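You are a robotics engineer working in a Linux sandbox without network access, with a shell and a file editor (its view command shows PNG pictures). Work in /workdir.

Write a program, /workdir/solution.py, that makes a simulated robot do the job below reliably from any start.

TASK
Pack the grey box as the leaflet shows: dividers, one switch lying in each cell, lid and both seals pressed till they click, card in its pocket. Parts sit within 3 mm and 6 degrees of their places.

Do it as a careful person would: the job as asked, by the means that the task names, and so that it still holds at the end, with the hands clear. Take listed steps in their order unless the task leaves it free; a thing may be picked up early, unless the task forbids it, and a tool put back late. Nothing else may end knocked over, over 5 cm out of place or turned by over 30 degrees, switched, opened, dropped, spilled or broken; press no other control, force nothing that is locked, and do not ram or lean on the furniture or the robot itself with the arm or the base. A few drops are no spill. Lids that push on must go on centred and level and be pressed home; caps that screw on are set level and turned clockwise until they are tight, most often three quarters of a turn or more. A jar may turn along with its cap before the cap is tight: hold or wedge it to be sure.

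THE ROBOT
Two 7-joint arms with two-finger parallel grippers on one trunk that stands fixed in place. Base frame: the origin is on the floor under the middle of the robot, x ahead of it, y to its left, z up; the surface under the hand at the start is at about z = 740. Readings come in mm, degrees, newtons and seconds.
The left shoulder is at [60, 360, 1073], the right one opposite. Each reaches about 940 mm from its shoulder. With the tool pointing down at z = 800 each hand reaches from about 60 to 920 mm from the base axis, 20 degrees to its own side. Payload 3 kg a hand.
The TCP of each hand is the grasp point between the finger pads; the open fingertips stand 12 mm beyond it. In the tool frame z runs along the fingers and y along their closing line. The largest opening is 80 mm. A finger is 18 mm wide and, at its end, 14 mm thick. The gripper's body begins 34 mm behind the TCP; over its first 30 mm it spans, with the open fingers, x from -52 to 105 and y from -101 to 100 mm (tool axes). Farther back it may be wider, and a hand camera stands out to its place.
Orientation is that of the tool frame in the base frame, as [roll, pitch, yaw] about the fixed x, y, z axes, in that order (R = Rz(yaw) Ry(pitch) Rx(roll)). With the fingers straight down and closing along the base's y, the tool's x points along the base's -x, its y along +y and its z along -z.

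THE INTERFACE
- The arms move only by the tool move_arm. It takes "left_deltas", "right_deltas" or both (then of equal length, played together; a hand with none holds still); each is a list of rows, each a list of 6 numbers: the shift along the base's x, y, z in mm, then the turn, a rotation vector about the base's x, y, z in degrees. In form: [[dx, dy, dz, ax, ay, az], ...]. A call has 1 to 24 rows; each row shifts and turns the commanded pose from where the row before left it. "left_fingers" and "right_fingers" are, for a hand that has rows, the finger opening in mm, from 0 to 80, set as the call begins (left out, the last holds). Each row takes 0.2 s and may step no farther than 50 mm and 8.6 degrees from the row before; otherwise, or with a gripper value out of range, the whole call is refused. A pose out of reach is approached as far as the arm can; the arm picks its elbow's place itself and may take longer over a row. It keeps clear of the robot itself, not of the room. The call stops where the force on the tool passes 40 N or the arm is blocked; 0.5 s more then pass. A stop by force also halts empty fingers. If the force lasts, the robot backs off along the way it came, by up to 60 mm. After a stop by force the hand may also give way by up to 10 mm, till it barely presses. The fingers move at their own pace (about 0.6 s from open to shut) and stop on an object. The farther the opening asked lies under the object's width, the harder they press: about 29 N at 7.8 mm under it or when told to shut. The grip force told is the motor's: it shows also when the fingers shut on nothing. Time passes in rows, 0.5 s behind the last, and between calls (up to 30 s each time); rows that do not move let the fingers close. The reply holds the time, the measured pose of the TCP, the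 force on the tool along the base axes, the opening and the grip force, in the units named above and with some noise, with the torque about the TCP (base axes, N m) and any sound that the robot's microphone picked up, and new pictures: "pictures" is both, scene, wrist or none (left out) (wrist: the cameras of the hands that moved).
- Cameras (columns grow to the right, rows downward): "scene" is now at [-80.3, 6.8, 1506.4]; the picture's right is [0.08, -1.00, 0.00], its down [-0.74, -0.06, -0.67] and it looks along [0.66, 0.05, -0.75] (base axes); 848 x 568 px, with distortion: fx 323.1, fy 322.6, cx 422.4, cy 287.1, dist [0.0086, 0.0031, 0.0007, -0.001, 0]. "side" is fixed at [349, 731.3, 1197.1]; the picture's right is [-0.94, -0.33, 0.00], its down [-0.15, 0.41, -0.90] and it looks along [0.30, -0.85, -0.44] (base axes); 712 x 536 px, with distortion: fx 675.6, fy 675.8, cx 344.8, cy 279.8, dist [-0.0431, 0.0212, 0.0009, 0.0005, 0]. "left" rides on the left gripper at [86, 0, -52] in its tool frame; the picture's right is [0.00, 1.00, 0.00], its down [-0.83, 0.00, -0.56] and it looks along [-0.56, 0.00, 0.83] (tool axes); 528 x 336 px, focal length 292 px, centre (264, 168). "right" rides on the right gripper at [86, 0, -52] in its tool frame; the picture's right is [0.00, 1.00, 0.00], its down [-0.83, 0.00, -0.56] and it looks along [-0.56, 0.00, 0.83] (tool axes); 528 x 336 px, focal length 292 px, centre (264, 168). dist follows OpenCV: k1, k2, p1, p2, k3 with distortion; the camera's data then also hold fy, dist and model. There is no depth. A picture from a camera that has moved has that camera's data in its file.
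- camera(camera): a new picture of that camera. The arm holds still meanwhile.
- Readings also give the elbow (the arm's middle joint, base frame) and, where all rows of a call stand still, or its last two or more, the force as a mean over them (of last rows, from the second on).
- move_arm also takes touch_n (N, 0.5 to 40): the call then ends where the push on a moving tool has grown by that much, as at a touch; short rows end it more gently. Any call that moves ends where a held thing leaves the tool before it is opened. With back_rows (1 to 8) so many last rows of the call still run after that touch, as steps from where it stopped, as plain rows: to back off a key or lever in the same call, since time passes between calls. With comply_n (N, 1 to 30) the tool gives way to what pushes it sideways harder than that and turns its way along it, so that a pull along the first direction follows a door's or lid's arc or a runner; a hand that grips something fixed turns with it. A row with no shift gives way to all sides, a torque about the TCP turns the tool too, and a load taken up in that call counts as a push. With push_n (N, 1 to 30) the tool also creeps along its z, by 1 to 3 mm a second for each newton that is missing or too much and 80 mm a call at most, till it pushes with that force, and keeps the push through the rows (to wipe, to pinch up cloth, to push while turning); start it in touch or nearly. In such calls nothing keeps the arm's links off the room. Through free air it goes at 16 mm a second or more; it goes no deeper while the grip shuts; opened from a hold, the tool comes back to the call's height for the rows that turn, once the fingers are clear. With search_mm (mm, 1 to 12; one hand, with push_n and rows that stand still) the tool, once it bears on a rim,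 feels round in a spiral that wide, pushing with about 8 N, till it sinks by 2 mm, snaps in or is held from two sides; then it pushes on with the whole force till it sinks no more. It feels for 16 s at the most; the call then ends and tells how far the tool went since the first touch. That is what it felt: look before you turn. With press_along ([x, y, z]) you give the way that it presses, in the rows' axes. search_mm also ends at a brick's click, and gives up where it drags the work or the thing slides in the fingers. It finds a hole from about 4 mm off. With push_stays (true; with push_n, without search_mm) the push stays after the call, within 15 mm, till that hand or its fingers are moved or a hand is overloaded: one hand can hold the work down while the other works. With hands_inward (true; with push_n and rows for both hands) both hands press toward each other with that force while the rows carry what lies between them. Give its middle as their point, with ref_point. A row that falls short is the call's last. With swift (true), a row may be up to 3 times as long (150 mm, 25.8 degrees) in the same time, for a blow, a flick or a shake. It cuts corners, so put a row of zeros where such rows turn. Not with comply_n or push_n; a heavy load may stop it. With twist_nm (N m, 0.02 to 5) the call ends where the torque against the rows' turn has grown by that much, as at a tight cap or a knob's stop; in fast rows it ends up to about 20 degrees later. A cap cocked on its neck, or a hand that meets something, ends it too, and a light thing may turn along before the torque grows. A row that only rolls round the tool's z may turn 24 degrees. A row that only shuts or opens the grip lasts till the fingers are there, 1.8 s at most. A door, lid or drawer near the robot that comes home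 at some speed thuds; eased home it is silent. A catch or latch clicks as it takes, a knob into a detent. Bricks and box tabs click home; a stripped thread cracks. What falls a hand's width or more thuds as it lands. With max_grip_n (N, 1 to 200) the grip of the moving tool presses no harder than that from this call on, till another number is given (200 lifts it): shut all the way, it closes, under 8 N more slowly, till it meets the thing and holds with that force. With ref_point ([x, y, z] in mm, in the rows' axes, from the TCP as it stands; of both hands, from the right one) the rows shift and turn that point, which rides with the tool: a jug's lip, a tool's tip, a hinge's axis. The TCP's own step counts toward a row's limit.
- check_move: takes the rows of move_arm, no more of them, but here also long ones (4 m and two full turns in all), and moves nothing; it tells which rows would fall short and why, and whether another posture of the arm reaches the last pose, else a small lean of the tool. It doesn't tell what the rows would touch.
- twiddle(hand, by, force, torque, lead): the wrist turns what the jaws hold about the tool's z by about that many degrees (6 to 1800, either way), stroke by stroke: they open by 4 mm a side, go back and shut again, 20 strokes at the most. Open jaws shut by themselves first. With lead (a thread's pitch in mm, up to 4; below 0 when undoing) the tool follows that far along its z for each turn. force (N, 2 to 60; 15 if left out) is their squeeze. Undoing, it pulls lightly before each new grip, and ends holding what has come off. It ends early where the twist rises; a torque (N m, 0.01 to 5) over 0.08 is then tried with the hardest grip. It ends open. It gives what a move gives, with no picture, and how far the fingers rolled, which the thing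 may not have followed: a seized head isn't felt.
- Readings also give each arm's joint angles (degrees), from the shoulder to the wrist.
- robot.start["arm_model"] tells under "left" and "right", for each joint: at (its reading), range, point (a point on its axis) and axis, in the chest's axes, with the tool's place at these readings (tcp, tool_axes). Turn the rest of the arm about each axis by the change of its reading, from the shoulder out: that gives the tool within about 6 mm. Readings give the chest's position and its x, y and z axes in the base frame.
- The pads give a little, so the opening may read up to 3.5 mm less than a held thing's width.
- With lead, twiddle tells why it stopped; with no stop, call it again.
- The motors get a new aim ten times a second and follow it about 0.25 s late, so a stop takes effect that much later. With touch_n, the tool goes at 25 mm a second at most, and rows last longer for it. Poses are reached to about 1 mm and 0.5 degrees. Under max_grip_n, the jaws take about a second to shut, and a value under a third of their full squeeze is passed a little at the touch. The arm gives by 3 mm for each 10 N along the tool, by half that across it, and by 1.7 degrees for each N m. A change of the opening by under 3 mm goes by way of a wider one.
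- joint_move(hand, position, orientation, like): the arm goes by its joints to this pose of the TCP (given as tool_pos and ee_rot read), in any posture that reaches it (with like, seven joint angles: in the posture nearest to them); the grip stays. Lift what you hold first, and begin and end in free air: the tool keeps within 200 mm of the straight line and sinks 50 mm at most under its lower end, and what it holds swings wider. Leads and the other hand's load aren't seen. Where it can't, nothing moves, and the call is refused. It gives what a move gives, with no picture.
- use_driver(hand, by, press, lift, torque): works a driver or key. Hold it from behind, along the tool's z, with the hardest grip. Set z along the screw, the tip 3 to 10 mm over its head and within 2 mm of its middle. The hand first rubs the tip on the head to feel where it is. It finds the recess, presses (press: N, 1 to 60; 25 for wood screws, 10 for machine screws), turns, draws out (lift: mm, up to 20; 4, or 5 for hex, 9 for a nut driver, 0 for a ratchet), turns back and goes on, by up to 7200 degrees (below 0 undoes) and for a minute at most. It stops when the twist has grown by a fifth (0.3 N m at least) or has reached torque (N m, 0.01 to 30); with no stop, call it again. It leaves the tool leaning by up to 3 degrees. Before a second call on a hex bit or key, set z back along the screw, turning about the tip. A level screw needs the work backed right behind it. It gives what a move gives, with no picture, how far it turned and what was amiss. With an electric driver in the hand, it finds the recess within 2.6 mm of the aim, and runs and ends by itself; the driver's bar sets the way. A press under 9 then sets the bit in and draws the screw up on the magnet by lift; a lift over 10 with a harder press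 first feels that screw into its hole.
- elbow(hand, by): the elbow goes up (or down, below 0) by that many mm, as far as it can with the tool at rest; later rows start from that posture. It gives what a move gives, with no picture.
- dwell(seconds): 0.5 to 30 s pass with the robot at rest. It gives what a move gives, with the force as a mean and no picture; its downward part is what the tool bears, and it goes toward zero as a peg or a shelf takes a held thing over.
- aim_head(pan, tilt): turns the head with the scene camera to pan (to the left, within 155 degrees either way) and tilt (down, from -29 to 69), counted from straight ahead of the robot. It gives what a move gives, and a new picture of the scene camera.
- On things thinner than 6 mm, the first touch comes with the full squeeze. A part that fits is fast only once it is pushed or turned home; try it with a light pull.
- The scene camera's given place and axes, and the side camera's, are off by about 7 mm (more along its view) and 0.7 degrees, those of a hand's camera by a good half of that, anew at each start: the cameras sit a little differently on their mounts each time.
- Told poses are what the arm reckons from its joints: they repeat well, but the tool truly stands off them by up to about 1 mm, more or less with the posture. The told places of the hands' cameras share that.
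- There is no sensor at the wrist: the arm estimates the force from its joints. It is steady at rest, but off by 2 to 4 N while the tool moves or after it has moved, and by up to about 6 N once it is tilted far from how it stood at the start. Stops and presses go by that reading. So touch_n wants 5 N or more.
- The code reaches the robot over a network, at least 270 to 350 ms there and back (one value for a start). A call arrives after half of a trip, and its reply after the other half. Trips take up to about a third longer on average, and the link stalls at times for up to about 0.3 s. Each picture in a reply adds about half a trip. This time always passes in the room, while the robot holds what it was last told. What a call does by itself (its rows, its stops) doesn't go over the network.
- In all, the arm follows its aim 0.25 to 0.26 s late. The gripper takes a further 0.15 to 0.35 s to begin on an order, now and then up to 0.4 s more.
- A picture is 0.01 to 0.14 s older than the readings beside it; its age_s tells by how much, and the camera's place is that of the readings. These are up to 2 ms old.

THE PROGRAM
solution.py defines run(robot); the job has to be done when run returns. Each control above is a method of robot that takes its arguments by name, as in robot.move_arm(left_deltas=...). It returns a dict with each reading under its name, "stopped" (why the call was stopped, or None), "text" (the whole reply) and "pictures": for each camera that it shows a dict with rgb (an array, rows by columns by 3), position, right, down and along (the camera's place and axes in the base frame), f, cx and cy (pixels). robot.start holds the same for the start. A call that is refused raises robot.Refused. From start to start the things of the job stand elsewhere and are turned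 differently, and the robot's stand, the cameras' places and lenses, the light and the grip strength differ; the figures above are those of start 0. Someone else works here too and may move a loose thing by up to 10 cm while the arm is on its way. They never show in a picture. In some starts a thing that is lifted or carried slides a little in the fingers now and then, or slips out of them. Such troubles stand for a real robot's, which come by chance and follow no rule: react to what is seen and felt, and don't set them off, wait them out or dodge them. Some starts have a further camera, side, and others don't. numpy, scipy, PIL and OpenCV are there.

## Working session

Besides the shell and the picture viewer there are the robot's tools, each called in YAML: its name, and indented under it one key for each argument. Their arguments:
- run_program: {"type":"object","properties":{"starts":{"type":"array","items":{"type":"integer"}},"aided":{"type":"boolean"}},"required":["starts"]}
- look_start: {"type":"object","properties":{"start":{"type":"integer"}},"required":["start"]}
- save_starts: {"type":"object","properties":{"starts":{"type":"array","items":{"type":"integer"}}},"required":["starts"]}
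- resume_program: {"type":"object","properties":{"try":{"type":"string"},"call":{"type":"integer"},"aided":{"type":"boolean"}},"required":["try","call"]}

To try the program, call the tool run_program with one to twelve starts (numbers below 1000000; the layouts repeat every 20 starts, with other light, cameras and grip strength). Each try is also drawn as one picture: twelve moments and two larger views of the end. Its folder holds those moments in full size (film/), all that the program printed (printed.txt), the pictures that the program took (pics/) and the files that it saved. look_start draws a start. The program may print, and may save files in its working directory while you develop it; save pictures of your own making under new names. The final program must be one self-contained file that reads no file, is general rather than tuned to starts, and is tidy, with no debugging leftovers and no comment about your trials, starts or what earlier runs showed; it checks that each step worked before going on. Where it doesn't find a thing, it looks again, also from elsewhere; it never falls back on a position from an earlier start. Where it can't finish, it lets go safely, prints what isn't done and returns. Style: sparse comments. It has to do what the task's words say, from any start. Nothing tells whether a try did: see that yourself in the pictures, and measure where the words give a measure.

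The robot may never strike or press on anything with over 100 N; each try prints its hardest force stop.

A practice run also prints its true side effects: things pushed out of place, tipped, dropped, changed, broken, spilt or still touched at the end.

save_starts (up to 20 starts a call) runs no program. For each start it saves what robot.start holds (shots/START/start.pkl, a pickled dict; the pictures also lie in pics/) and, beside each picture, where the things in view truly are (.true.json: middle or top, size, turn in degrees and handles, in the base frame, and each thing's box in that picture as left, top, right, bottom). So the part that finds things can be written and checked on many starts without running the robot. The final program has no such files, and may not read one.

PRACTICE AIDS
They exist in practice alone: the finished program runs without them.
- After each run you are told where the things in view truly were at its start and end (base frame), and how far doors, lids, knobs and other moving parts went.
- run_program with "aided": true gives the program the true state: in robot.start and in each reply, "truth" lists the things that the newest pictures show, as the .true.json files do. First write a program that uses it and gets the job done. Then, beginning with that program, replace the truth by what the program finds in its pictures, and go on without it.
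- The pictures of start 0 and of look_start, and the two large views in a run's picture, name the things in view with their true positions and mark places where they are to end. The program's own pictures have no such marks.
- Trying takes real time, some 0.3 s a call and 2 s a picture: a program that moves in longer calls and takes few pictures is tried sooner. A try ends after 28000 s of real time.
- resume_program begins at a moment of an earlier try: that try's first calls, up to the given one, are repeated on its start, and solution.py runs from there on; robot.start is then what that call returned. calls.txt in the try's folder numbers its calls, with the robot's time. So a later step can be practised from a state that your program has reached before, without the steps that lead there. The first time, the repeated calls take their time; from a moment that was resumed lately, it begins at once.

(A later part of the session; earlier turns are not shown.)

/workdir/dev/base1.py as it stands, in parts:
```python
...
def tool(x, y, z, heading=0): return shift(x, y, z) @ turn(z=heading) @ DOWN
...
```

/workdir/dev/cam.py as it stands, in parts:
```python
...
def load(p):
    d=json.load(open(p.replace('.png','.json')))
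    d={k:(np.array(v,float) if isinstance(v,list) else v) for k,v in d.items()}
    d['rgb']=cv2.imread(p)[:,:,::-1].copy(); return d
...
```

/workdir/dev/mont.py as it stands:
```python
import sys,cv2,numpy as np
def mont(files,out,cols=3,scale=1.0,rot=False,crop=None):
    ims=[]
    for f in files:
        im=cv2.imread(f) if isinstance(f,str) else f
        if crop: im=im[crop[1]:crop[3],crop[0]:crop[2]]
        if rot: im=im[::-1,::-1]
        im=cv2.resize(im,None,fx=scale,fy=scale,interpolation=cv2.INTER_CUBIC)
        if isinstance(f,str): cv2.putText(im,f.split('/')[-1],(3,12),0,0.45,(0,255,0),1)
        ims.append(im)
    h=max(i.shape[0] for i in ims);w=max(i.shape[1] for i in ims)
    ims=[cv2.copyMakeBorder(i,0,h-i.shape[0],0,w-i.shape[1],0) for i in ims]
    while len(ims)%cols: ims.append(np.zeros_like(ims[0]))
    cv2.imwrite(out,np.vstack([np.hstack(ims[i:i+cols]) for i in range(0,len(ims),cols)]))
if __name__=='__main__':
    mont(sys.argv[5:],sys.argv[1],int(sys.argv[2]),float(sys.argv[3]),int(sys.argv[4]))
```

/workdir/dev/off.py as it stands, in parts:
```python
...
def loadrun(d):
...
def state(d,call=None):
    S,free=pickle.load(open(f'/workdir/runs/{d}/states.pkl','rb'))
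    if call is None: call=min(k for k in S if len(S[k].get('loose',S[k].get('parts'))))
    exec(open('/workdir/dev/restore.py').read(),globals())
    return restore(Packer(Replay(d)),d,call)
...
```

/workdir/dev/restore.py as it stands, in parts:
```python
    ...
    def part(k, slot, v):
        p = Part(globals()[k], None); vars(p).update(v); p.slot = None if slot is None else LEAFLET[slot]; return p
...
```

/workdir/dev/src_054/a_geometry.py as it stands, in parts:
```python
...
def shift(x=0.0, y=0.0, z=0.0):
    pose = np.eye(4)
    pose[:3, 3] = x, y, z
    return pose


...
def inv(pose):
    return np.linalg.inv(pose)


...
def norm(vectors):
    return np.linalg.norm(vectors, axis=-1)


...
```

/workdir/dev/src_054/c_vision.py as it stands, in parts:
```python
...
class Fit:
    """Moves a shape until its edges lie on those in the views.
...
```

```bash
cd /workdir && cat src/f_bench.py; ls runs 2>/dev/null | tail -3; cat dev/n.sh
```

```text
# ---------------------------------------------------------------- what lies where

MARGINS = {0: 40, 1: 6, 2: 4, 4: 3, 8: 1}
TOUCHING = sum(MARGINS.values())


@cache
def hand_points(opening=0):
    """Points on the gripper's body, the camera and, given their opening, the fingers."""
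    underside = list(itertools.product((-7, 7), range(-84, 85, 12), [-34]))
    points = np.vstack([hand_shape(opening).point, underside])
    return points if opening else points[points[:, 2] < -30]


class Bench:
    """The box, the parts and the free table, as the hands' cameras have seen them."""

    CORNER, SIZE = np.array([100, -620]), np.array([1000, 1240])
    UNSEEN, HIDDEN, TAKEN, FREE = range(4)

    def __init__(self, arms):
        self.arms, self.parts = arms, []
        self.box = self.rack = self.measured_by = None
        self.ground = np.float32(np.dstack(np.meshgrid(*map(np.arange, self.SIZE))) + self.CORNER)
        self.sights = np.zeros(self.ground.shape[:2], np.uint8)

    def loose(self, kind):
        return [part for part in self.parts if part.kind is kind and not part.slot]

    def bodies(self, *but):
        """The shapes and poses of all that is known, but for the given parts or shapes."""
        known = [(part.shape, self.box @ part.place if part.slot else part.pose) for part in self.parts if part not in but]
        return known + [(shape, pose) for shape, pose in ((BOX, self.box), (RACK, self.rack))
                        if pose is not None and shape not in but]

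    def shell(self):
        """The box with its dividers and lid as one shape, and all that may hide it."""
        fixed = [part for part in self.parts if part.slot and part.shape in (SHORT, LONG, LID)]
        return joined(BOX, [(part.shape, part.place) for part in fixed]), self.bodies(BOX, *fixed)

    def over_box(self, part):
        return bool(np.all(abs(apply(inv(self.box), part.middle)[:2]) < (105, 70)))

    def other(self, arm):
        return self.arms[arm is self.arms[0]]

    def route(self, arm, goal, height=90):
        """The lowest way to the goal on which the hand and its load keep well above everything."""
        crowding, points = self.crowding(arm.load), hand_points(80)
        if arm.load:
            points = np.vstack([hand_points(arm.load.width), apply(inv(arm.load.grasp), arm.load.kind.footprint)])
        for level in np.arange(height, max(320, height + 1), 25):
            way = arm.way(goal, level)
            if all(crowding(apply(raised(pose, -10), points)) < 1 for pose in arm.path(*way[:2], 20)):
                break
        return way

    def park(self, arm):
        place = upright(500, 560 * arm.sign, TABLE + 270)
        if norm(step_between(arm.aim, place)) > 5:
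            arm.go(*arm.way(place, 260))
            if abs(arm.joints[2]) > 35:
                arm.unwind()

    def use(self, arm):
        self.park(self.other(arm))
        if abs(arm.joints[2]) > 70 and not arm.load:
            self.park(arm)

    def overlook(self, arm, x, y, height=300, heading=0.0):
        """A picture from above that has the given point of the table near its middle."""
        self.use(arm)
        pose = shift(x, y, TABLE + height - 52) @ turn(z=heading * arm.sign) @ shift(86 - 0.55 * height) @ DOWN
        crowding = self.crowding(arm.load)
        for _ in range(40):
            if arm.strain(pose) + crowding(apply(pose, hand_points(80))) < 8:
                break
            out = (pose[:3, 3] - arm.shoulder)[:2]
            pose = shift(*unit(out) * 15 * np.sign(400 - norm(out))) @ pose
        return arm.look(*self.route(arm, pose, height - 52), fingers=None if arm.load else 80)

    def circle(self, x, y):
        """Three pictures of a place from different sides."""
        arm = self.arms[int(y < 0)]
        return [self.overlook(arm, x, y, 190, heading) for heading in (0, -75, -150)]

    def spot(self, view, shape, near, radius, blinds):
        """The fits of all upright things of this shape that the view shows, best first."""
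        found = []
        spread = (shape.radius / 20 + 1,) * 2 + (shape.radius / 25, 0.5, 0.5, 4)
        for score, pose in search(view, shape, np.eye(4), near, radius, blinds):
            if score > 0.35:
                ways = (pose, pose @ turn(z=180)) if shape.solids[0] is BOX.solids[0] else (pose,)
                fit = max((Fit([view], shape, way, spread, blinds) for way in ways), key=lambda f: f.evidence)
                found.append((fit.support + score / 2, fit))
        return [fit for merit, fit in sorted(found, key=lambda entry: -entry[0]) if merit > 1.08]

    def find_box(self, arm):
        for x, y in ((610, -50), (520, -50), (720, -50), (600, 150), (600, -250)):
            view = self.overlook(arm, x, y, 380)
            fits = self.spot(view, self.shell()[0], (x, y), 300, [(arm.load.shape, arm.load.pose)] if arm.load else [])
            if fits:
                self.box = shift(*view.onto(fits[0].pose[:3, 3], TABLE)) @ turn(z=yaw_of(fits[0].pose))
                return
        raise Trouble('the box was not found')

    def measure_box(self, arm):
        """A picture of the whole box. Each arm has to measure for itself, since the two differ by a little."""
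        for _ in range(2):
            view = self.overlook(arm, *self.box[:2, 3], 190)
            if self.track_box([view]):
                self.measured_by = arm
                return view
            self.find_box(arm)
        raise Trouble('the box could not be measured')

    def calibrate(self, arm):
        self.use(arm)
        views, fits = [], []
        for heading, height in ((0, 120), (-75, 140), (-150, 130), (-110, 120), (-35, 140), (40, 130)):
            pose = upright(*self.box[:2, 3], TABLE + height, heading * arm.sign)
            while arm.strain(pose) > 9 and pose[0, 3] > 400:
                pose = shift(-10, 5 * arm.sign) @ pose
            views.append(arm.look(*arm.way(pose, 120), fingers=80))
            rough = Fit(views[-1:], BOX, self.box, (9, 9, 7, 0.4, 0.4, 1.5))
            fits.append(Fit(views[-1:], BOX, rough.pose, (3, 3, 3, 0.5, 0.5, 0.5)))
            note('calib', fits[-1].support, six_of(fits[-1].pose), fit=fits[-1])  # dev
            if fits[-1].support < 0.65:
                views, fits = [], []
                self.find_box(arm)
            if len(fits) == 3:
                self.box, self.measured_by = calibrate(arm, views, fits), arm
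                note('mount', six_of(inv(MOUNT) @ arm.mount), six_of(self.box))  # dev
                return views
        raise Trouble('the box could not be measured')

    def survey(self):
        self.find_box(self.arms[1])
        views = []
        for arm in self.arms[::-1]:
            views += self.calibrate(arm)
            x, y = self.box[:2, 3] + (0, 20 + 160 * arm.sign)
            views += [self.overlook(arm, x + ahead, y) for ahead in (110, -30, -170)]
        self.find_rack(views)
        for view in views:
            for kind in (BOX_LID, DOOR_SWITCH, PUSH_SEAL):
                self.discover(view, kind)
        for view in views:
            self.chart(view)

    def discover(self, view, kind):
        """Adds the upright parts of this kind that the view shows and that are not yet known."""
        for fit in self.spot(view, kind.shape, *view.field, self.bodies()):
            part = Part(kind, fit.pose)
            if all(norm(part.middle - other.middle) > kind.shape.radius for other in self.loose(kind)):
                note('found', kind.name, fit.support, six_of(fit.pose), fit=fit)  # dev
                self.parts.append(part)

    def find_rack(self, views):
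        """The dividers stand in a row behind the card."""
        fits = []
        for view in views:
            for near in view.blobs('pink', TABLE + 30):
                for _, pose in search(view, CARD, shift(z=3), near, 25)[:1]:
                    fits += [Fit([view], FULL_RACK, raised(pose, -3) @ turn(z=yaw), (4, 4, 1, 0.5, 0.5, 4), self.bodies())
                             for yaw in (0, 180)]
        best = max(fits, key=lambda fit: fit.evidence, default=None)
        note('rack', [(round(f.support, 2), f.count) for f in fits])  # dev
        if best and best.support > 0.6:
            self.rack = shift(*best.pose[:2, 3], TABLE) @ turn(z=yaw_of(best.pose))
            kinds = {kind.shape: kind for kind in (KANBAN, *DIVIDERS)}
            self.parts += [Part(kinds[shape], self.rack @ shift(0, behind, 3)) for shape, behind in RACK_ROWS]

    def inspect(self, kind, place, last=None):
        """Looks closely at a place. Gives the part of this kind that lies there and was not yet known, if any."""
        count, views = len(self.loose(kind)), self.circle(*place)
        if norm(place - self.box[:2, 3]) < 130 and not self.track_box(views) and kind is not BOX_LID:
            self.measure_box(views[0].arm)
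        if kind.racked and self.rack is None:
            self.find_rack(views)
        merit, fit = 1, last is not None and Fit(views, kind.shape, last, (4, 4, 2, 3, 3, 5), self.bodies())
        if not fit or fit.support < 0.74 or fit.count < 80:
            merit, fit = locate(views, kind.shape, place, 110 + kind.shape.radius, self.bodies(), self.cluttered)
        if 0.62 < merit < 0.85:
            place = apply(fit.pose, kind.shape.middle)[:2]
            views = self.circle(*place)
            merit, fit = locate(views, kind.shape, place, 30 + kind.shape.radius, self.bodies(), self.cluttered)
        if merit > 0.77 and fit.support > 0.68 and len(self.loose(kind)) == count:
            note('located', kind.name, merit, fit.support, six_of(inv(self.box) @ fit.pose), fit=fit)  # dev
            pose = right_way_up(views, fit.pose) if kind is KANBAN and 20 < tilt_of(fit.pose) < 160 else fit.pose
            self.parts.append(Part(kind, kind.tidied(pose, self.box)))
        for view in views:
            if len(self.loose(kind)) == count:
                self.discover(view, kind)
        for part in self.loose(kind)[count:]:
            around = norm(self.ground - part.middle[:2]) < kind.shape.radius + 30
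            self.sights[around & (self.sights == self.TAKEN)] = self.UNSEEN
            for view in views:
                self.chart(view)
            return part

    def seek(self, kind, last=None):
        """Gives one more part of this kind, if any is found about its last pose or else anywhere on the table."""
        near = apply(self.box if last is None else last, kind.shape.middle)[:2]
        places = self.box[:2, 3] + np.array(list(itertools.product((-180, 0, 180), (-300, -100, 100, 300))))
        for place in [near, *places[np.argsort(norm(places - near))]]:
            if part := self.inspect(kind, place, last):
                return part

    def chart(self, view):
        """Notes where the view shows bare table, the yellow tape included."""
        pixels = view.project(np.insert(self.ground, 2, TABLE, axis=2))
        shown = ~view.covered([view.fingers])
        shown, known, blue, yellow = (sample(np.uint8(mask & shown), pixels, how=cv2.INTER_NEAREST) for mask in (
            shown, view.covered(self.bodies()), view.paints['blue'] > 0.5, view.paints['yellow'] > 0.5))
        tape = yellow & ~known & cv2.morphologyEx(blue | known, cv2.MORPH_CLOSE, np.ones((25, 25)))
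        free = cv2.morphologyEx(blue | tape, cv2.MORPH_CLOSE, np.ones((9, 9)))
        sights = np.select([free > 0, known > 0, shown > 0], [self.FREE, self.HIDDEN, self.TAKEN], self.UNSEEN)
        self.sights = np.maximum(self.sights, np.uint8(sights))

    def cells(self, points):
        column, row = np.moveaxis(np.int32(np.clip(points[..., :2] - self.CORNER + 0.5, 0, self.SIZE - 1)), -1, 0)
        return row, column

    def patches(self, *sights):
        """Where the table looks so, leaving out specks."""
        return cv2.morphologyEx(np.uint8(np.isin(self.sights, sights)), cv2.MORPH_OPEN, np.ones((13, 13))) > 0

    def cluttered(self, points):
        return self.patches(self.TAKEN)[self.cells(points)]

    def surroundings(self, clutter):
        """The heights of all that is not known or free: clutter, a kerb in front, and leaflets that slope up behind."""
        free, unknown = self.patches(self.FREE), self.patches(self.UNSEEN, self.TAKEN)
        if not free.any():
            return np.zeros_like(self.sights)
        x, middle = self.ground[..., 0], abs(self.ground[:, 0, 1] - self.box[1, 3]) < 150
        edge = np.median(x[0, free[middle].argmax(1)])
        cores = cv2.erode(np.uint8(unknown & (x > self.box[0, 3] + 140)), np.ones((251, 101)))
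        boards = unknown & cv2.dilate(cores, np.ones((281, 181)))
        return np.uint8(np.clip(1.75 * boards.cumsum(1), np.where(x < edge + 10, 3, clutter) * unknown, 255))

    def heights(self, but=None, clutter=45):
        heights = self.surroundings(clutter)
        solids = [apply(pose, solid.corners) for shape, pose in self.bodies(but) for solid in shape.solids]
        for corners in sorted(solids, key=lambda c: c[:, 2].max()):
            fill(heights, corners[:, :2] - self.CORNER, corners[:, 2].max() - TABLE)
        return heights

    def crowding(self, but=None):
        """Gives a function that adds up a cost for each of the margins round things that some points break.

        Clutter of unknown height is kept away from, but counts as touched only low down.
        """
        likely, sure = self.heights(but), self.heights(but, clutter=10)
        layers = np.dstack([cv2.dilate(likely, cv2.getStructuringElement(cv2.MORPH_ELLIPSE, (2 * margin + 1,) * 2))
                            if margin else sure for margin in MARGINS])

        def cost(points):
            depths = np.max(layers[self.cells(points)] + (TABLE - points[:, 2:]), axis=0)
            return ramp(depths, -1.5, 0) @ list(MARGINS.values()) + max(depths[0], 0)

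        return cost

    def clearings(self, part):
        """Points near the box where the part might be set down, each with the room around it."""
        room = cv2.distanceTransform(np.uint8(self.heights(part) == 0), cv2.DIST_L2, 5)
        points = np.dstack([self.ground, room])[::25, ::25][room[::25, ::25] > part.kind.footprint[:, 1].max() + 18]
        return points[np.argsort(norm(points[:, :2] - self.box[:2, 3] + (80, 0)))[:80]]

    def track(self, views, part):
        """Measures a part anew; tells whether it is still about where it was. A packed part may be hidden."""
        pose = self.box @ part.place if part.slot else part.pose
        play, lean = 0.5 if part.slot and part.kind.racked else 4, 3 if part.kind is KANBAN else 0.3
        frame = shift(*apply(pose, part.shape.middle * (1, 1, 0))) @ turn(z=yaw_of(pose))
        fit = Fit(views, part.shape, pose, (play, play, 0.6, lean, 0.3, 0.75 * play), self.bodies(part), frame)
        note('track', part.kind.name, fit.support, fit.count, fit.x, fit=fit)  # dev
        part.pose = fit.pose if fit.support > 0.62 else pose
        return fit.support > 0.62 or bool(part.slot) and fit.count < 40

    def track_box(self, views, play=3.0, adopt=True):
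        shell, blinds = self.shell()
        fit = Fit(views, shell, self.box, (play, play, 0.7, 0.15, 0.15, play / 3), blinds)
        note('box', play, fit.support, fit.count, fit.x, fit=fit)  # dev
        if fit.support > 0.6 and adopt:
            self.box = levelled(fit.pose, (0, 0, 40))
        if views[0].arm is not self.measured_by:
            self.measured_by = None
        return fit.support > 0.6
059_start90
059_start91
059_start92
#!/bin/bash
awk -v a=$2 -v b=$3 '$1>=a && $1<=b' /workdir/runs/$1/notes.txt | grep -v 'hand): touch\| box [01]\.' | sed 's/  */ /g; s/; the commanded.*//' | cut -c1-140
```

```bash
cd /workdir && cat dev/tr.py; cat dev/logger.py; grep -h "held card" runs/05[0-9]_*/notes.txt | awk '{print}' | sed 's/  */ /g' | awk '{gsub(/\[/,"");gsub(/\]/,""); if ($6>0.8 || $6<-0.8) print}' | head -40; grep -h "held card" runs/05[0-9]_*/notes.txt | wc -l
```

```text
# tr.py run from to name : per-call truth of things
import sys,pickle,numpy as np
L=pickle.load(open(f'/workdir/runs/{sys.argv[1]}/log.pkl','rb'))[0]
for i in range(int(sys.argv[2]),min(len(L),int(sys.argv[3])+1)):
    n,k,o=L[i]; s=[x for x in('left','right') if x+'_deltas' in k]
    if n!='move_arm': continue
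    s=s[0]; print(i,o['time_s'],o[s+'_tool_pos'],'F',o[s+'_wrist_force'][2],'o',o[s+'_opening'],o.get('heard',''),*[f"{[int(c) for c in t['centre']]} t{t['tilt']} {t['foot_top_z']}" for t in o.get('truth',[]) if sys.argv[4] in t['name'] and np.hypot(*(np.array(t['centre'][:2])-o[s+'_tool_pos'][:2]))<60])


# ---- development only
import pickle, time, traceback
np.set_printoptions(precision=2, suppress=True, linewidth=220)
MAXCALLS = 900; LOG = []; FITS = []; NOTES = []
def note(*a, fit=None):
    NOTES.append(f'{len(LOG) - 1} ' + ' '.join(f'{x:.2f}' if isinstance(x, (float, np.floating)) else str(x) for x in a))
    if fit is not None:
        name = [k for k, v in globals().items() if v is fit.shape] or ['BOX'] * (a[0] == 'box')
        for view, _ in fit.sights: FITS.append((view.call, name[0] if name else None, fit.pose, view.arm.mount, NOTES[-1]))
_vinit = View.__init__
def _vi(self, arm, picture):
    _vinit(self, arm, picture); self.call = len(LOG) - 1
View.__init__ = _vi
STATES = {}; _P = []
_pinit = Packer.__init__
def _pi(self, robot): _pinit(self, robot); _P.append(self)
Packer.__init__ = _pi
def _name(x): return [k for k, v in globals().items() if v is x and k.isupper()][0]
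def _index(L, x): return next((i for i, y in enumerate(L) if y is x), None)
def _snapshot():
    if _P:
        P = _P[0]; b = P.bench
        STATES[len(LOG) - 1] = dict(box=b.box, rack=b.rack, arms=[(a.mount, a.table, a.aim) for a in P.arms], loads=[_index(b.parts, a.load) for a in P.arms], part=_index(b.parts, P.part), slot=_index(LEAFLET, P.slot),
            parts=[(_name(p.kind), _index(LEAFLET, p.slot), {k: v for k, v in vars(p).items() if k not in ('kind', 'shape', 'slot', 'tried')}) for p in b.parts])
class Logged:
    def __init__(self, robot):
        self._r = robot; self.start = robot.start; self.Refused = robot.Refused
        self._keep('start', {}, robot.start)
    def _keep(self, name, kw, out):
        o = dict(out)
        o['pictures'] = {k: {**v, 'rgb': cv2.imencode('.png', v['rgb'])[1]} for k, v in (out.get('pictures') or {}).items()}
        LOG.append((name, kw, o))
        extra = {k: v for k, v in out.items() if (k not in self.start or k == 'heard') and k != 'truth' and 'mean force' not in k and 'joints allow' not in k and 'stopped in' not in k and 'so far' not in k}
        if name != 'check_move' and (extra or out.get('stopped')): note('   !!', (out.get('stopped') or '').replace('the force on the tool changed by as much as was asked; the commanded pose now lies on the row\'s line, as far along as the tool got', 'touch'), extra or '')
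    def __getattr__(self, name):
        def call(**kw):
            _snapshot()
            if len(LOG) > MAXCALLS or len(LOG) - max([int(n.split()[0]) for n in NOTES if 'DONE' in n or 'SABOTAGE' in n] + [0]) > 230: raise _Enough()
            out = getattr(self._r, name)(**kw); self._keep(name, kw, out); return out
        return call
class _Enough(BaseException): pass
_run = _full_run = run
def run(robot):
    t = time.process_time()
    try:
        _run(Logged(robot))
    except _Enough:
        pass
    except Exception:
        print(traceback.format_exc()[-700:])
    finally:
        _snapshot(); pickle.dump((STATES, _P and cv2.imencode('.png', _P[0].bench.sights)[1]), open('states.pkl', 'wb'))
        pickle.dump((LOG, FITS), open('log.pkl', 'wb')); open('notes.txt', 'w').write('\n'.join(NOTES) + '\n')
        print('; '.join(n[:60] for n in NOTES if 'TROUBLE' in n).replace('TROUBLE ', '')[:500])
        print('cpu %.0f s, calls %d' % (time.process_time() - t, len(LOG)))
336 held card 1.00 125 -0.97 -0.02 0.08 -0.01 -0. 0.02 0.60
595 held card 0.39 96 -3.77 0.76 0.07 0.21 0. -0.22 72.20
622 held card 0.99 128 -1.12 0.12 -0.39 -0.25 -0.13 0.21 71.50
327 held card 1.00 125 -1.09 -0.21 0.01 -0. -0. -0.05 0.60
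306 held card 1.00 123 -1.06 0.05 0.02 -0.2 -0.01 -0.01 0.50
290 held card 0.98 125 -0.99 0.01 0.06 -0.14 -0.01 0.1  0.80
324 held card 0.99 127 -0.95 0.07 0. -0.15 -0.01 0.09 0.80
309 held card 0.99 125 -0.82 0.01 0.08 0.1 -0. 0.1  0.70
311 held card 1.00 125 -0.87 0.11 -0. 0.03 -0.01 0.15 0.90
308 held card 0.99 125 -0.91 0.04 0.06 -0. -0. 0.04 0.80
363 held card 1.00 127 -1.09 0.1 -0.02 -0.15 -0. 0.02 0.90
308 held card 1.00 127 -0.85 -0.17 0. -0.12 -0. 0.11 0.80
312 held card 0.98 126 -0.95 -0. 0.07 0.12 -0. 0.04 0.60
374 held card 1.00 123 -0.93 0.01 0.01 -0.03 -0.01 -0.04 0.70
310 held card 1.00 127 -1.12 -0.18 0.01 -0.15 -0. -0.03 0.70
318 held card 0.97 125 -0.99 0.09 -0.01 0.05 -0.01 0.31 0.70
338 held card 0.92 125 -0.85 -0.04 0.01 -0.15 -0.01 -0.17 0.60
299 held card 1.00 125 -1.46 -0.17 0.04 -0.09 -0.01 -0.03 0.80
337 held card 0.99 123 -1.44 0.13 0.01 0.21 -0. 0.2  0.80
310 held card 0.94 129 2.29 0.19 0.09 0.05 0. 0.04 0.60
383 held card 0.93 184 -0.86 0.11 -0.19 -0.18 -0.05 -0.04 71.40
398 held card 0.98 128  1.63 -0.27 0.04 -0.27 -0. -0.07 0.60
477 held card 0.98 177 -1.27 0.25 -0.02 -0.37 -0.25 0.18 71.40
492 held card 0.99 130  3.11 -0.24 0.04 -0.24 0. -0.1  0.60
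502 held card 0.92 133  1.95 -0.24 0.03 -0.06 -0. 0.1  0.60
512 held card 0.96 133  0.9 -0.05 0.01 0.21 0. 0.02 0.60
61
```

```bash
cd /workdir/dev && cat > cs.py <<'E'
import sys,glob,pickle,numpy as np
from scipy.spatial.transform import Rotation as R
np.set_printoptions(precision=1,suppress=True,linewidth=200)
for d in sorted(glob.glob('/workdir/runs/05[3-9]_*')):
    try: L=pickle.load(open(d+'/log.pkl','rb'))[0]
    except Exception: continue
    out=[]
    for line in open(d+'/notes.txt'):
        if 'held card' in line:
            i=int(line.split()[0])
            if i>=len(L): continue
            n,k,o=L[i]; s=[x for x in('left','right') if x+'_deltas' in k]
            if not s: continue
            s=s[0]
            for t in o.get('truth',[]):
                if 'card' in t['name']:
                    r=R.from_euler('xyz',o[s+'_ee_rot'],degrees=True).as_matrix()
                    p=r.T@(np.array(t['centre'])-o[s+'_tool_pos'])
                    if np.linalg.norm(p)<70: out.append(f"{i}:{p[[0,2]]} fit {line.split('[')[1].split()[0]}")
    print(d.split('/')[-1],*out[:3] if 'start92' not in d else out)
E
python3 cs.py | head -60
```

```text
053_start36
054_start42 559:[-1.1 27.5] fit -0.66
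054_start43 336:[-0.3 27.2] fit -0.97
054_start44 595:[-7.5 -3.7] fit -3.77 622:[-12.7  11.6] fit -1.12 636:[ 0.4 27.7] fit -0.18
054_start45
054_start55
054_start56 383:[ 0.8 28.2] fit -0.57
055_start60 301:[-0.9 27.3] fit -0.71
055_start61 327:[-0.2 27.1] fit -1.09
055_start62 306:[-0.  27.4] fit -1.06
055_start63 290:[-0.8 27.4] fit -0.99
055_start64 324:[ 0.1 27.6] fit -0.95
055_start65 353:[-1.  28.8] fit -0.77
055_start66 299:[ 0.1 27.1] fit -0.5
055_start67 329:[ 0.4 28.4] fit -0.71
055_start68 309:[ 1.3 27.9] fit -0.82
055_start69 350:[-0.1 27.3] fit -0.69
055_start73 304:[ 0.1 27.9] fit -0.58
055_start75 321:[-0.2 28. ] fit -0.47
056_start35 331:[-0.6 27.5] fit -0.8
056_start36 311:[-0.9 28.1] fit -0.87
056_start37 308:[-0.1 27.3] fit -0.91
056_start70
056_start71
056_start72 314:[ 0.6 27.3] fit -0.78
056_start74 363:[-0.2 28.6] fit -1.09
056_start76 308:[ 1.  27.9] fit -0.85
056_start77 300:[ 0.4 27.3] fit -0.7
056_start78 308:[-0.4 28.5] fit -0.61
056_start79 312:[ 0.8 28.2] fit -0.95
056_start89 374:[-1.  27.9] fit -0.93
057_start71
058_start71
059_start80 334:[-0.4 27.6] fit -0.61
059_start81 310:[-0.8 28.6] fit -1.12
059_start82 318:[-0.5 27.9] fit -0.99
059_start83 350:[ 0.6 29. ] fit -0.62
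059_start84 298:[-0.2 28. ] fit -0.71 308:[ 0.1 27.9] fit -0.2
059_start85 338:[ 0.1 28. ] fit -0.85
059_start86 299:[ 0.1 26.7] fit -1.46
059_start87 314:[ 0.3 28.2] fit -0.49
059_start88 307:[ 0.5 26.9] fit -0.55
059_start90 337:[-0.4 28.4] fit -1.44
059_start91 283:[-0.  27.6] fit -0.67
059_start92 310:[ 0.4 33.1] fit 2.29 317:[ 0.6 32.6] fit -0.09 327:[ 0.7 32.8] fit 0.01 336:[-0.  32.3] fit 0.04 342:[ 0.2 33.1] fit 0.04 352:[ 0.8 33.1] fit 0.07 360:[ 0.7 33.5] fit -0.11 383:[-12.8  10.5] fit -0.86 398:[-0.7 32. ] fit 1.63 408:[-0.6 31.9] fit -0.03 418:[-0.3 32.1] fit 0. 428:[-0.1 32.2] fit 0.01 435:[-1.1 31.9] fit -0.01 445:[-0.7 31.8] fit -0.18 453:[-0.  31.6] fit -0.49 477:[-14.  11.] fit -1.27 492:[ 1.  31.5] fit 3.11 502:[ 0.5 36.5] fit 1.95 512:[ 2.1 35.7] fit 0.9 522:[ 1.7 36.1] fit 0.28 528:[ 2.1 35.8] fit -0.12
```

```bash
cd /workdir && cat src/g_plan.py; cat dev/k2.py
```

```text
# ---------------------------------------------------------------- choosing a hand, a hold and a way

# goal is where the part is brought: a place in the box, or else a pose. hold is the other hand's in a handover.
Move = namedtuple('Move', 'cost how goal hold', defaults=[None])
Plan = namedtuple('Plan', 'cost arm hold move', defaults=[None])
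AWKWARD, DETOUR, GRAB, HANDOVER, SHUFFLE = 12, 2, 6, 15, 45
STAND_OFF = 120


def cheapest(options):
    return sorted((option for option in options if option.cost < np.inf), key=lambda option: option.cost)


def gap_between(first, second):
    """How near two hands come to each other as they reach for the same part and leave it."""
    gaps = []
    for a, b in ((first, second), (second, first)):
        swept = np.vstack([hand_points(b.width + b.room) - (0, 0, back) for back in (0, 15, 45)])
        gaps.append(hand_shape(a.width).clearance(apply(inv(a.grasp) @ b.grasp, swept)).min())
    return min(gaps)


class Planner:
    """Weighs the ways to bring a part to a slot: straight, by way of the table, or by way of the other hand."""

    def __init__(self, bench, part, slot, crowding):
        self.bench, self.part, self.kind, self.slot, self.crowding = bench, part, part.kind, slot, crowding
        self.known_stops, self.dice = {}, np.random.default_rng(len(part.tried))
        self.tried = Counter(itertools.chain(*part.tried))
        self.tried.subtract(dict.fromkeys(bench.arms, min(self.tried[arm] for arm in bench.arms)))

    def effort(self, arm, tool, opening=0):
        cost = arm.strain(tool) + (180 - tilt_of(tool)) / 12
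        crowding = self.crowding(apply(tool, hand_points(opening))) if cost < np.inf else 0
        return cost + crowding if crowding < TOUCHING + 3 else np.inf

    def taking(self, arm, hold, pose):
        return hold.cost + self.effort(arm, pose @ hold.grasp, hold.width + hold.room)

    def takings(self, holds):
        return cheapest(Plan(self.taking(arm, hold, self.part.pose) + 2 * (self.tried[arm] + self.tried[id(hold)]), arm, hold)
                        for hold in holds for arm in self.bench.arms)

    def grabs(self):
        """Rough holds from above on whatever comes between the pads, if it neither tapers nor is met too askew."""
        part, dice, holds = self.part, self.dice, []
        skin = apply(part.pose, part.shape.skin)
        for point, (yaw, roll, pitch, x) in zip(dice.choice(skin, 10000), dice.uniform(-1, 1, (10000, 4)) * (90, 12, 28, 5)):
            tool = upright(*point, yaw) @ turn(roll, pitch) @ shift(x, 0, 3 - TIP)
            local = apply(inv(tool), skin)
            inset = np.minimum(PAD - abs(local[:, 0]), TIP - local[:, 2])
            near, held = local[inset > -1.5, 1], local[inset > 2]
            if len(held) < 10 or np.ptp(near) - np.ptp(held[:, 1]) > 3.5 or local[:, 2].min() < -25:
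                continue
            low, high = (held[side * held[:, 1] > np.max(side * held[:, 1]) - 0.8, ::2] for side in (-1, 1))
            skew = norm(low[:, None] - high).min() / (np.ptp(near) + 8)
            grasp, width = inv(part.pose) @ tool @ shift(y=(near.min() + near.max()) / 2), round(np.ptp(near))
            if skew < 0.7 and width < 75:
                holds += [Hold(grasp @ way, width, GRAB + 10 * skew + width / 30, 4, width) for way in ALONG_Y]
        return holds

    def packings(self, arm, hold):
        return cheapest(Move(self.effort(arm, self.bench.box @ place @ hold.grasp), 'pack', place)
                        for place in self.slot.places)

    @cached_property
    def stopovers(self):
        """Upright poses on the table, each with the cost of packing the part from there."""
        lasts = [plan for arm in self.bench.arms for plan in cheapest(
            Plan(move.cost + hold.cost, arm, hold, move) for hold in self.kind.grasps for move in self.packings(arm, hold))[:2]]
        stops = []
        for (x, y, _), yaw in itertools.product(self.bench.clearings(self.part), range(0, 360, 30)):
            pose = shift(x, y, TABLE) @ turn(z=yaw + yaw_of(self.bench.box))
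            cost = min((last.move.cost + self.taking(last.arm, last.hold, pose) for last in lasts), default=np.inf)
            cost += self.crowding(apply(raised(pose, 2), self.kind.footprint)) + norm((x, y) - self.part.middle[:2]) / 300
            stops.append(Move(cost + DETOUR, 'set down', pose))
        return [stop for stop in cheapest(stops) if stop.cost < 40]

    def stops(self, arm, hold):
        key = arm, hold.grasp.tobytes()
        if key not in self.known_stops:
            best = []
            for stop in self.stopovers if self.kind.stands and tilt_of(hold.grasp) > 128 else ():
                if best and stop.cost + 1 > best[0].cost:
                    break
                effort = self.effort(arm, stop.goal @ hold.grasp, hold.width + 10)
                best = cheapest(best + [stop._replace(cost=stop.cost + effort)])[:1]
            self.known_stops[key] = best
        return self.known_stops[key]

    def meetings(self, arm, hold, second):
        """Poses at which both hands reach the part, each from its own side."""
        def cost(pose):
            return sum(max(self.effort(hand, pose @ held.grasp @ shift(z=-back)) for back in (0, STAND_OFF))
                       for hand, held in ((arm, hold), (self.bench.other(arm), second)))

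        mine, theirs = hold.grasp[:3, 2], second.grasp[:3, 2]
        way = np.eye(4)
        way[:3, :3] = Rotation.align_vectors([(0, 0, -1), (0, -arm.sign, 0)], [
            unit(mine + theirs - 0.1 * hold.grasp[:3, 0]), unit(mine - theirs)])[0].as_matrix()
        poses = [(shift(x, 0, TABLE + 160) @ turn(z=yaw) @ way @ shift(*-self.part.shape.middle), abs(yaw) / 40)
                 for x in (440, 510, 580) for yaw in range(-60, 61, 20)]
        return cheapest(Move(cost(pose) + askew, 'hand over', pose, second) for pose, askew in poses)[:3]

    def handovers(self, arm, hold):
        taker, moves = self.bench.other(arm), []
        for second in self.kind.holds:
            if tilt_of(second.grasp) < 128 or second.room < 10 or hold.grasp[:3, 2] @ second.grasp[:3, 2] > 0.3:
                continue
            gap = gap_between(hold, second)
            if gap > 3:
                cost = HANDOVER + second.cost + 10 * ramp(gap, 12, 3)
                ends = self.packings(taker, second) if self.kind.fits(second.grasp) else self.stops(taker, second)
                moves += [move._replace(cost=move.cost + cost + end.cost)
                          for end in ends[:1] for move in self.meetings(arm, hold, second)]
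        return moves

    def shuffles(self, arm, hold):
        """Ways to lay the part, tilted as it is, where it has room to tip over."""
        part, lean, moves = self.part, lean_of(self.part.pose @ hold.grasp), []
        tilted = turn(*-lean * (norm(lean) > 45)) @ part.pose
        centred = shift(*-apply(tilted, part.shape.middle)[:2], -apply(tilted, part.shape.corners)[:, 2].min()) @ tilted
        for (x, y, room), yaw in itertools.product(self.bench.clearings(part), range(0, 360, 45)):
            pose = shift(x, y, TABLE) @ turn(z=yaw) @ centred
            cost = self.effort(arm, raised(pose, 4) @ hold.grasp, 80) + 2 * self.crowding(apply(raised(pose, 2), part.shape.point))
            cost += 4 * ramp(room, 80, 20) + norm((x, y) - part.middle[:2]) / 200
            moves.append(Move(SHUFFLE + cost, 'set down', pose))
        return moves

    def moves(self, arm, hold, may_pack):
        """What a hand can do with the part in this hold, cheapest first."""
        moves = self.packings(arm, hold) if may_pack and self.kind.fits(hold.grasp) else []
        yield from (move for move in moves if move.cost < AWKWARD)
        moves = [move for move in moves if move.cost >= AWKWARD] + self.stops(arm, hold) + self.shuffles(arm, hold)
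        yield from cheapest(moves + (self.handovers(arm, hold) if may_pack else []))[:12]

    def drags(self, goal):
        """Ways to drag the part to the goal, with the shut fingers pressed on its top."""
        part, plans = self.part, []
        way = [stepped(part.pose, share * step_between(part.pose, goal)) for share in np.linspace(0, 1, 5)]
        corners = apply(part.pose, part.shape.corners)
        top = shift(*corners[corners[:, 2] > corners[:, 2].max() - 1.5].mean(0)) @ turn(z=yaw_of(part.pose))
        for arm, x, y, yaw in itertools.product(self.bench.arms, (0, -5, 5), (0, -10, 10), range(0, 360, 30)):
            grasp = inv(part.pose) @ top @ upright(0, 0, 12.5, yaw) @ shift(x, y)
            cost = max(self.effort(arm, pose @ grasp, 1) for pose in way)
            cost += abs(wrap(yaw - 90, 180)) / 25 + (3 * abs(x) + abs(y)) / 5 + (arm is not self.bench.measured_by)
            plans.append(Plan(cost, arm, Hold(grasp, 0), Move(cost, 'drag', goal)))
        return cheapest(plans)[:4]

    @cached_property
    def corrections(self):
        """Drags for a switch that lies in the cell, but not quite in its place."""
        goal = self.bench.box @ self.slot.places[0]
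        near = np.all(abs(step_between(goal, self.part.pose)) < (15, 15, 3, 13, 13, 35))
        return self.drags(goal) if near and self.kind is DOOR_SWITCH else []

    def freeings(self, holds, worth):
        """Drags to where it would cost less than worth to take the part by one of the holds."""
        def unhindered(step):
            shares = np.arange(1, 0.1, -12 / norm(step[:2]))
            return all(self.crowding(apply(raised(stepped(part.pose, share * step), 2), core)) < TOUCHING for share in shares)

        def rated(step):
            goal = stepped(part.pose, step)
            costs = [hold.cost + self.crowding(apply(goal @ hold.grasp, hand_points(hold.width + hold.room))) for hold in holds]
            return Move(min(costs + [TOUCHING]) + norm(step) / 15, 'drag', goal)

        part = self.part
        core = 0.93 * part.shape.point + 0.07 * part.shape.middle
        holds = [hold for hold in holds if tilt_of(part.pose @ hold.grasp) > 150]
        steps = self.dice.normal(size=(5000, 6)) * (18, 18, 0, 0, 0, 18)
        steps = steps[norm(steps / (3, 3, 1, 1, 1, 12)) > 1]
        moves = cheapest(map(rated, [*itertools.islice(filter(unhindered, steps), 250)] or steps[:10] / 3))
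        return cheapest(plan._replace(cost=move.cost + plan.cost / 2) for move in moves[:10] + moves[10:60:5]
                        if move.cost < worth for plan in self.drags(move.goal))

    @cached_property
    def direct(self):
        return self.corrections or cheapest(plan._replace(cost=plan.cost + move.cost, move=move)
                                            for plan in self.takings(self.kind.grasps)
                                            for move in self.packings(plan.arm, plan.hold)[:1])

    def plans(self):
        """Ways to go about the part, best first, each with the move that would follow.

        A part that is hard to take is dragged first; the more often that was done, the sooner the fingers try anyway.
        """
        yield from (plan for plan in self.direct[:6] if plan.cost < AWKWARD or self.corrections)
        plans, takings = [plan for plan in self.direct if plan.cost >= AWKWARD], self.takings(self.kind.holds)
        grabs = self.grabs()
        roughest = self.takings(grabs)[:3]
        easiest = min([plan.cost for plan in takings + roughest], default=np.inf)
        worth = easiest - 5 - 10 * (self.kind is PUSH_SEAL) + 4 * len(self.part.tried) - 8 * self.tried['drag']
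        if worth > 7:
            narrow = sorted(grabs, key=lambda hold: hold.cost + hold.width / 3)[:120:4]
            yield from self.freeings(self.kind.holds + narrow, worth)[:20]
        for rank, plan in [*enumerate(takings[:60]), *enumerate(roughest)]:
            moves = self.stops(plan.arm, plan.hold) + (self.shuffles(plan.arm, plan.hold) if rank < 2 else [])
            if rank < 12 and tilt_of(self.part.pose) > 20 and plan.hold.give < 3:
                moves += self.handovers(plan.arm, plan.hold)
            plans += [plan._replace(cost=plan.cost + move.cost, move=move) for move in cheapest(moves)[:1]]
        yield from cheapest(plans)[:20]
from off import *
for a in sys.argv[1:]:
    d,c=a.split(':'); c=int(c); P=state(d,c); t=time.process_time(); pl=P.choose(); L=inv(P.bench.box)@pl.part.pose
    print(a,pl.kind.name,six_of(L).round())
    for p in itertools.islice(pl.plans(),2): print('  ',p.move.how,round(p.cost,1),p.arm.side,p.hold.width,p.hold.room,round(p.hold.cost,1),lean_of(pl.part.pose@p.hold.grasp).round(),pl.crowding(apply(pl.part.pose@p.hold.grasp,hand_points(p.hold.width+p.hold.room))),(step_between(pl.part.pose,p.move.goal) if p.move.how=='drag' else six_of(p.move.goal)).round(),round(time.process_time()-t,1))
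```

```bash
cd /workdir/dev && cat off.py | head -60; sed -n '/^class Fit/,/^def [a-z]/p' ../src/c_vision.py
```

```text
import sys,glob,pickle,json,time; sys.path.insert(0,'/workdir/dev')
for f in sorted(glob.glob('/workdir/src/*.py')): exec(compile(open(f).read(),f,'exec'))
from mont import mont
np.set_printoptions(precision=2,suppress=True,linewidth=200)
def truth(s): return json.load(open(f'/workdir/shots/{s%20}/pics/000_scene.true.json'))['things']
def tpose(s,name):
    return [shift(*t['centre'][:2],t['foot_top_z'][0])@turn(z=t['yaw'])@shift(0,6*('grey' in name)) for t in truth(s) if name in t['name']]
class R: pass
def loadrun(d):
    LOG,FITS=pickle.load(open(f'/workdir/runs/{d}/log.pkl','rb'))
    r=R(); r.start=LOG[0][2]; arms={s:Arm(r,s) for s in('left','right')}; views={}
    class Lazy(dict):
        def __missing__(self,i):
            o=LOG[i][2]; s=[k for k in o['pictures'] if k in arms][0]; p=o['pictures'][s]; arms[s].read(o)
            rgb=cv2.imdecode(p['rgb'],1); v=View(arms[s],{**p,'rgb':rgb}); v.rgb=rgb; v.call=i; self[i]=v; return v
    idx=[i for i,(n,k,o) in enumerate(LOG) if i and o['pictures']]
    return LOG,FITS,arms,Lazy(),idx
def draw(v,objs,k=1,crop=None,txt=''):
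    im=cv2.resize(v.rgb[:,:,::-1],None,fx=k,fy=k,interpolation=cv2.INTER_CUBIC)
    for sh,T in objs:
        idx=sh.edges_from(apply(inv(T),v.eye));P=apply(T,sh.point[idx])
        for u in (v.project(P)+.5)*k-.5:
            if abs(u).max()<5000: cv2.circle(im,(int(round(u[0]*4)),int(round(u[1]*4))),2,(0,255,0),-1,cv2.LINE_AA,2)
    if crop: im=im[crop[1]*k:crop[3]*k,crop[0]*k:crop[2]*k].copy()
    cv2.putText(im,f'{v.call} {txt}',(3,12),0,0.45,(255,0,255),1)
    return im
def note(*a,fit=None): print(*[f'{x:.2f}' if isinstance(x,float) else x for x in a])
class End(BaseException): pass
class Replay:
    class Refused(Exception): pass
    def __init__(s,d,upto=10**9):
        s.LOG=pickle.load(open(f'/workdir/runs/{d}/log.pkl','rb'))[0]; s.i=0; s.upto=min(upto,len(s.LOG)-1); s.start=s.dec(0); global RP; RP=s; s.views={}
    def dec(s,i):
        o=dict(s.LOG[i][2]); o['pictures']={k:{**p,'rgb':cv2.imdecode(p['rgb'],1)} for k,p in o['pictures'].items()}; return o
    def __getattr__(s,name):
        def call(**kw):
            if s.i<s.upto and name=='check_move' and s.LOG[s.i+1][0]!=name: return {}
            s.i+=1
            while s.i<=s.upto and s.LOG[s.i][0]=='check_move'!=name: s.i+=1
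            if s.i>s.upto or s.LOG[s.i][0]!=name: raise End()
            return s.dec(s.i)
        return call
RP=None
_vinit=View.__init__
def _vi(self,arm,picture):
    _vinit(self,arm,picture); self.rgb=picture['rgb']
    if RP: self.call=RP.i; RP.views[RP.i]=self
View.__init__=_vi
def replay(d,upto=10**9,quiet=True):
    global note
    n=note
    if quiet: note=lambda *a,**k:None
    r=Replay(d,upto); P=Packer(r)
    try: P.work()
    except End: pass
    except Exception as e: print('replay ended',repr(e))
    note=n
    return P,r.views
def state(d,call=None):
    S,free=pickle.load(open(f'/workdir/runs/{d}/states.pkl','rb'))
class Fit:
    """Moves a shape until its edges lie on those in the views.

    spread is how far the pose may be off, as shifts and turns in the axes of frame.
    support is the share of the shape's visible edges that the pictures bear out.
    """

    def __init__(self, views, shape, pose, spread, blinds=(), frame=None, on_fingers=False):
        self.shape = shape
        self.sights = [(view, blinds if on_fingers else [view.fingers, *blinds]) for view in views]
        frame = shift(*apply(pose, shape.middle)) if frame is None else frame
        self.moved = lambda x: frame @ nudge(x) @ inv(frame) @ pose
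        self.spread, self.x = np.array(spread, float), np.zeros(6)
        self.pose, self.support = pose, 0.0
        dice = np.random.default_rng(0)
        for scale in (1, 0.25, 0, 0, 0):
            if not self.trace():
                return
            self.x += self.leap(dice, scale) if scale else self.polish()
            self.pose = self.moved(self.x)
        if self.trace():
            self.snap()
            self.support = float(np.mean(self.weight * ramp(abs(self.offset), 1.6, 0.8)))

    @property
    def evidence(self):
        return self.count * (self.support - 0.35)

    def trace(self):
        outlines = [Outline(view, self.shape, self.pose, blinds) for view, blinds in self.sights]
        self.outlines = [outline for outline in outlines if len(outline.points)]
        self.count = sum(len(outline.points) for outline in outlines)
        if self.count < 12:
            return False
        poses = [self.moved(self.x + step) for step in np.eye(6) * 0.01]
        self.rates = np.hstack([[o.drift(inv(o.view.camera) @ pose) for pose in poses] for o in self.outlines]).T / 0.01
        return True

    def profiles(self, reach):
        """The contrast across each edge in half-pixel steps, and the same with only its peaks left."""
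        steps = np.arange(-2 * reach - 1, 2 * reach + 2) / 2
        colours = np.vstack([outline.colours(steps) for outline in self.outlines])
        contrast = norm(colours[:, 2:] - colours[:, :-2])
        peaks = (contrast >= np.roll(contrast, 1, 1)) & (contrast > np.roll(contrast, -1, 1))
        peaks[:, [0, -1]] = False
        return steps[1:-1], contrast, contrast * peaks

    def leap(self, dice, scale):
        """The best of many random steps, narrowed down in rounds."""
        reach = int(np.clip(1.5 * scale * np.max(abs(self.rates) @ self.spread), 4, 60))
        peaks = ramp(self.profiles(reach)[2], 3, 14)
        ranges = 3 * np.linalg.svd(self.rates * self.spread, compute_uv=False) / np.sqrt(self.count)
        best = np.zeros((12, 6))
        for width in scale * np.array([1, 0.4, 0.15]):
            tries = np.vstack([best, np.repeat(best, 120, 0) + dice.uniform(-1.5, 1.5, (1440, 6)) * self.spread * width])
            blur = max(1.2, 1.3 * np.max((np.cumprod(ranges * width) / 1000) ** (1 / np.arange(1, 7))))
            strength = np.minimum(gaussian_filter1d(peaks, blur, axis=1) * blur * 2.5, 1)
            columns = np.clip(np.int32(2 * (tries @ self.rates.T + reach) + 0.5), 0, 4 * reach)
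            score = strength[np.arange(self.count), columns].mean(1)
            best = tries[np.argsort(0.004 * norm((self.x + tries) / self.spread) ** 2 - score)[:12]]
        return best[0]

    def snap(self):
        steps, contrast, peaks = self.profiles(3)
        best = np.clip(np.argmax(np.minimum(peaks, 14) * np.exp(-steps ** 2 / 4), 1), 1, len(steps) - 2)
        before, at, after = (contrast[np.arange(self.count), best + k] for k in (-1, 0, 1))
        self.offset = steps[best] + np.clip((before - after) / np.minimum(before - 2 * at + after, -1e-6), -1, 1) / 4
        self.weight = ramp(peaks[np.arange(self.count), best], 2.5, 7)

    def polish(self):
        self.snap()
        step = np.zeros(6)
        for _ in range(4):
            trust = self.weight / (1 + ((self.offset - self.rates @ step) / 0.5) ** 2) * min(2, 150 / self.count)
            weighted = self.rates.T * trust
            step = np.linalg.solve(weighted @ self.rates + np.diag(self.spread ** -2),
                                   weighted @ self.offset - self.x / self.spread ** 2)
        return step

    def misses(self, mount, pose):
        """How far the matched edges would be off, in pixels, with this camera mount and this pose."""
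        drift = np.concatenate([o.drift(inv(o.view.tool @ mount) @ pose) for o in self.outlines])
        return self.weight * (drift - self.offset)


def calibrate(arm, views, fits):
```

```bash
cd /workdir/dev && sed -n 60,90p off.py; cat > cs2.py <<'E'
from off import *
for d,c in [('059_start92',310),('059_start92',398),('059_start92',492),('059_start86',299),('059_start90',337),('059_start80',334),('059_start87',314),('055_start68',309)]:
    P=state(d,c-1); LOG,F,arms,V,idx=loadrun(d)
    arm=[a for a in P.arms if a.load][0]; arms[arm.side].mount=arm.mount; v=V[c]; part=arm.load
    pads=v.tool@shift(z=6)
    out=[]
    for sp in ((2.5,.5,.3,.3,.15,.3),(.8,.5,4,.3,.15,.3),(.6,.5,5,.3,.15,.3)):
        f=Fit([v],part.shape,v.tool@inv(part.grasp),sp,frame=pads); out.append(f'{f.support:.2f} {f.x[[0,2]]}')
    print(d,c,*out)
E
python3 cs2.py
```

```text
    S,free=pickle.load(open(f'/workdir/runs/{d}/states.pkl','rb'))
    if call is None: call=min(k for k in S if len(S[k].get('loose',S[k].get('parts'))))
    exec(open('/workdir/dev/restore.py').read(),globals())
    return restore(Packer(Replay(d)),d,call)
def hmap(b):
    h=b.heights(); return cv2.applyColorMap(np.uint8(np.clip(h.T[::-1,::-1]*3.,0,255)),cv2.COLORMAP_JET)
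class Loose(Replay):
    """only pictures are replayed in order"""
    def __getattr__(s,name):
        def call(**kw):
            if name=='check_move': return {}
            if kw.get('pictures'):
                s.i+=1
                while not s.LOG[s.i][2]['pictures']: s.i+=1
            return {**s.dec(s.i),'stopped':None}
        return call
059_start92 310 0.94 [2.29 0.09] 1.00 [-0.19  6.06] 1.00 [-0.22  6.14]
059_start92 398 0.98 [1.63 0.04] 1.00 [0.15 3.23] 1.00 [0.05 3.47]
059_start92 492 0.99 [3.11 0.04] 1.00 [0.65 5.48] 1.00 [0.31 6.25]
059_start86 299 1.00 [-1.46  0.04] 1.00 [-0.97 -0.95] 0.99 [-0.64 -1.63]
059_start90 337 0.99 [-1.44  0.01] 0.98 [-0.8  -1.31] 0.98 [-0.53 -1.9 ]
059_start80 334 0.99 [-0.61  0.01] 0.99 [-0.33 -0.51] 0.99 [-0.18 -0.82]
059_start87 314 1.00 [-0.49  0.05] 1.00 [-0.72  0.58] 1.00 [-0.5  0.1]
055_start68 309 0.99 [-0.82  0.08] 1.00 [-1.14  0.8 ] 0.99 [-0.74 -0.04]
```

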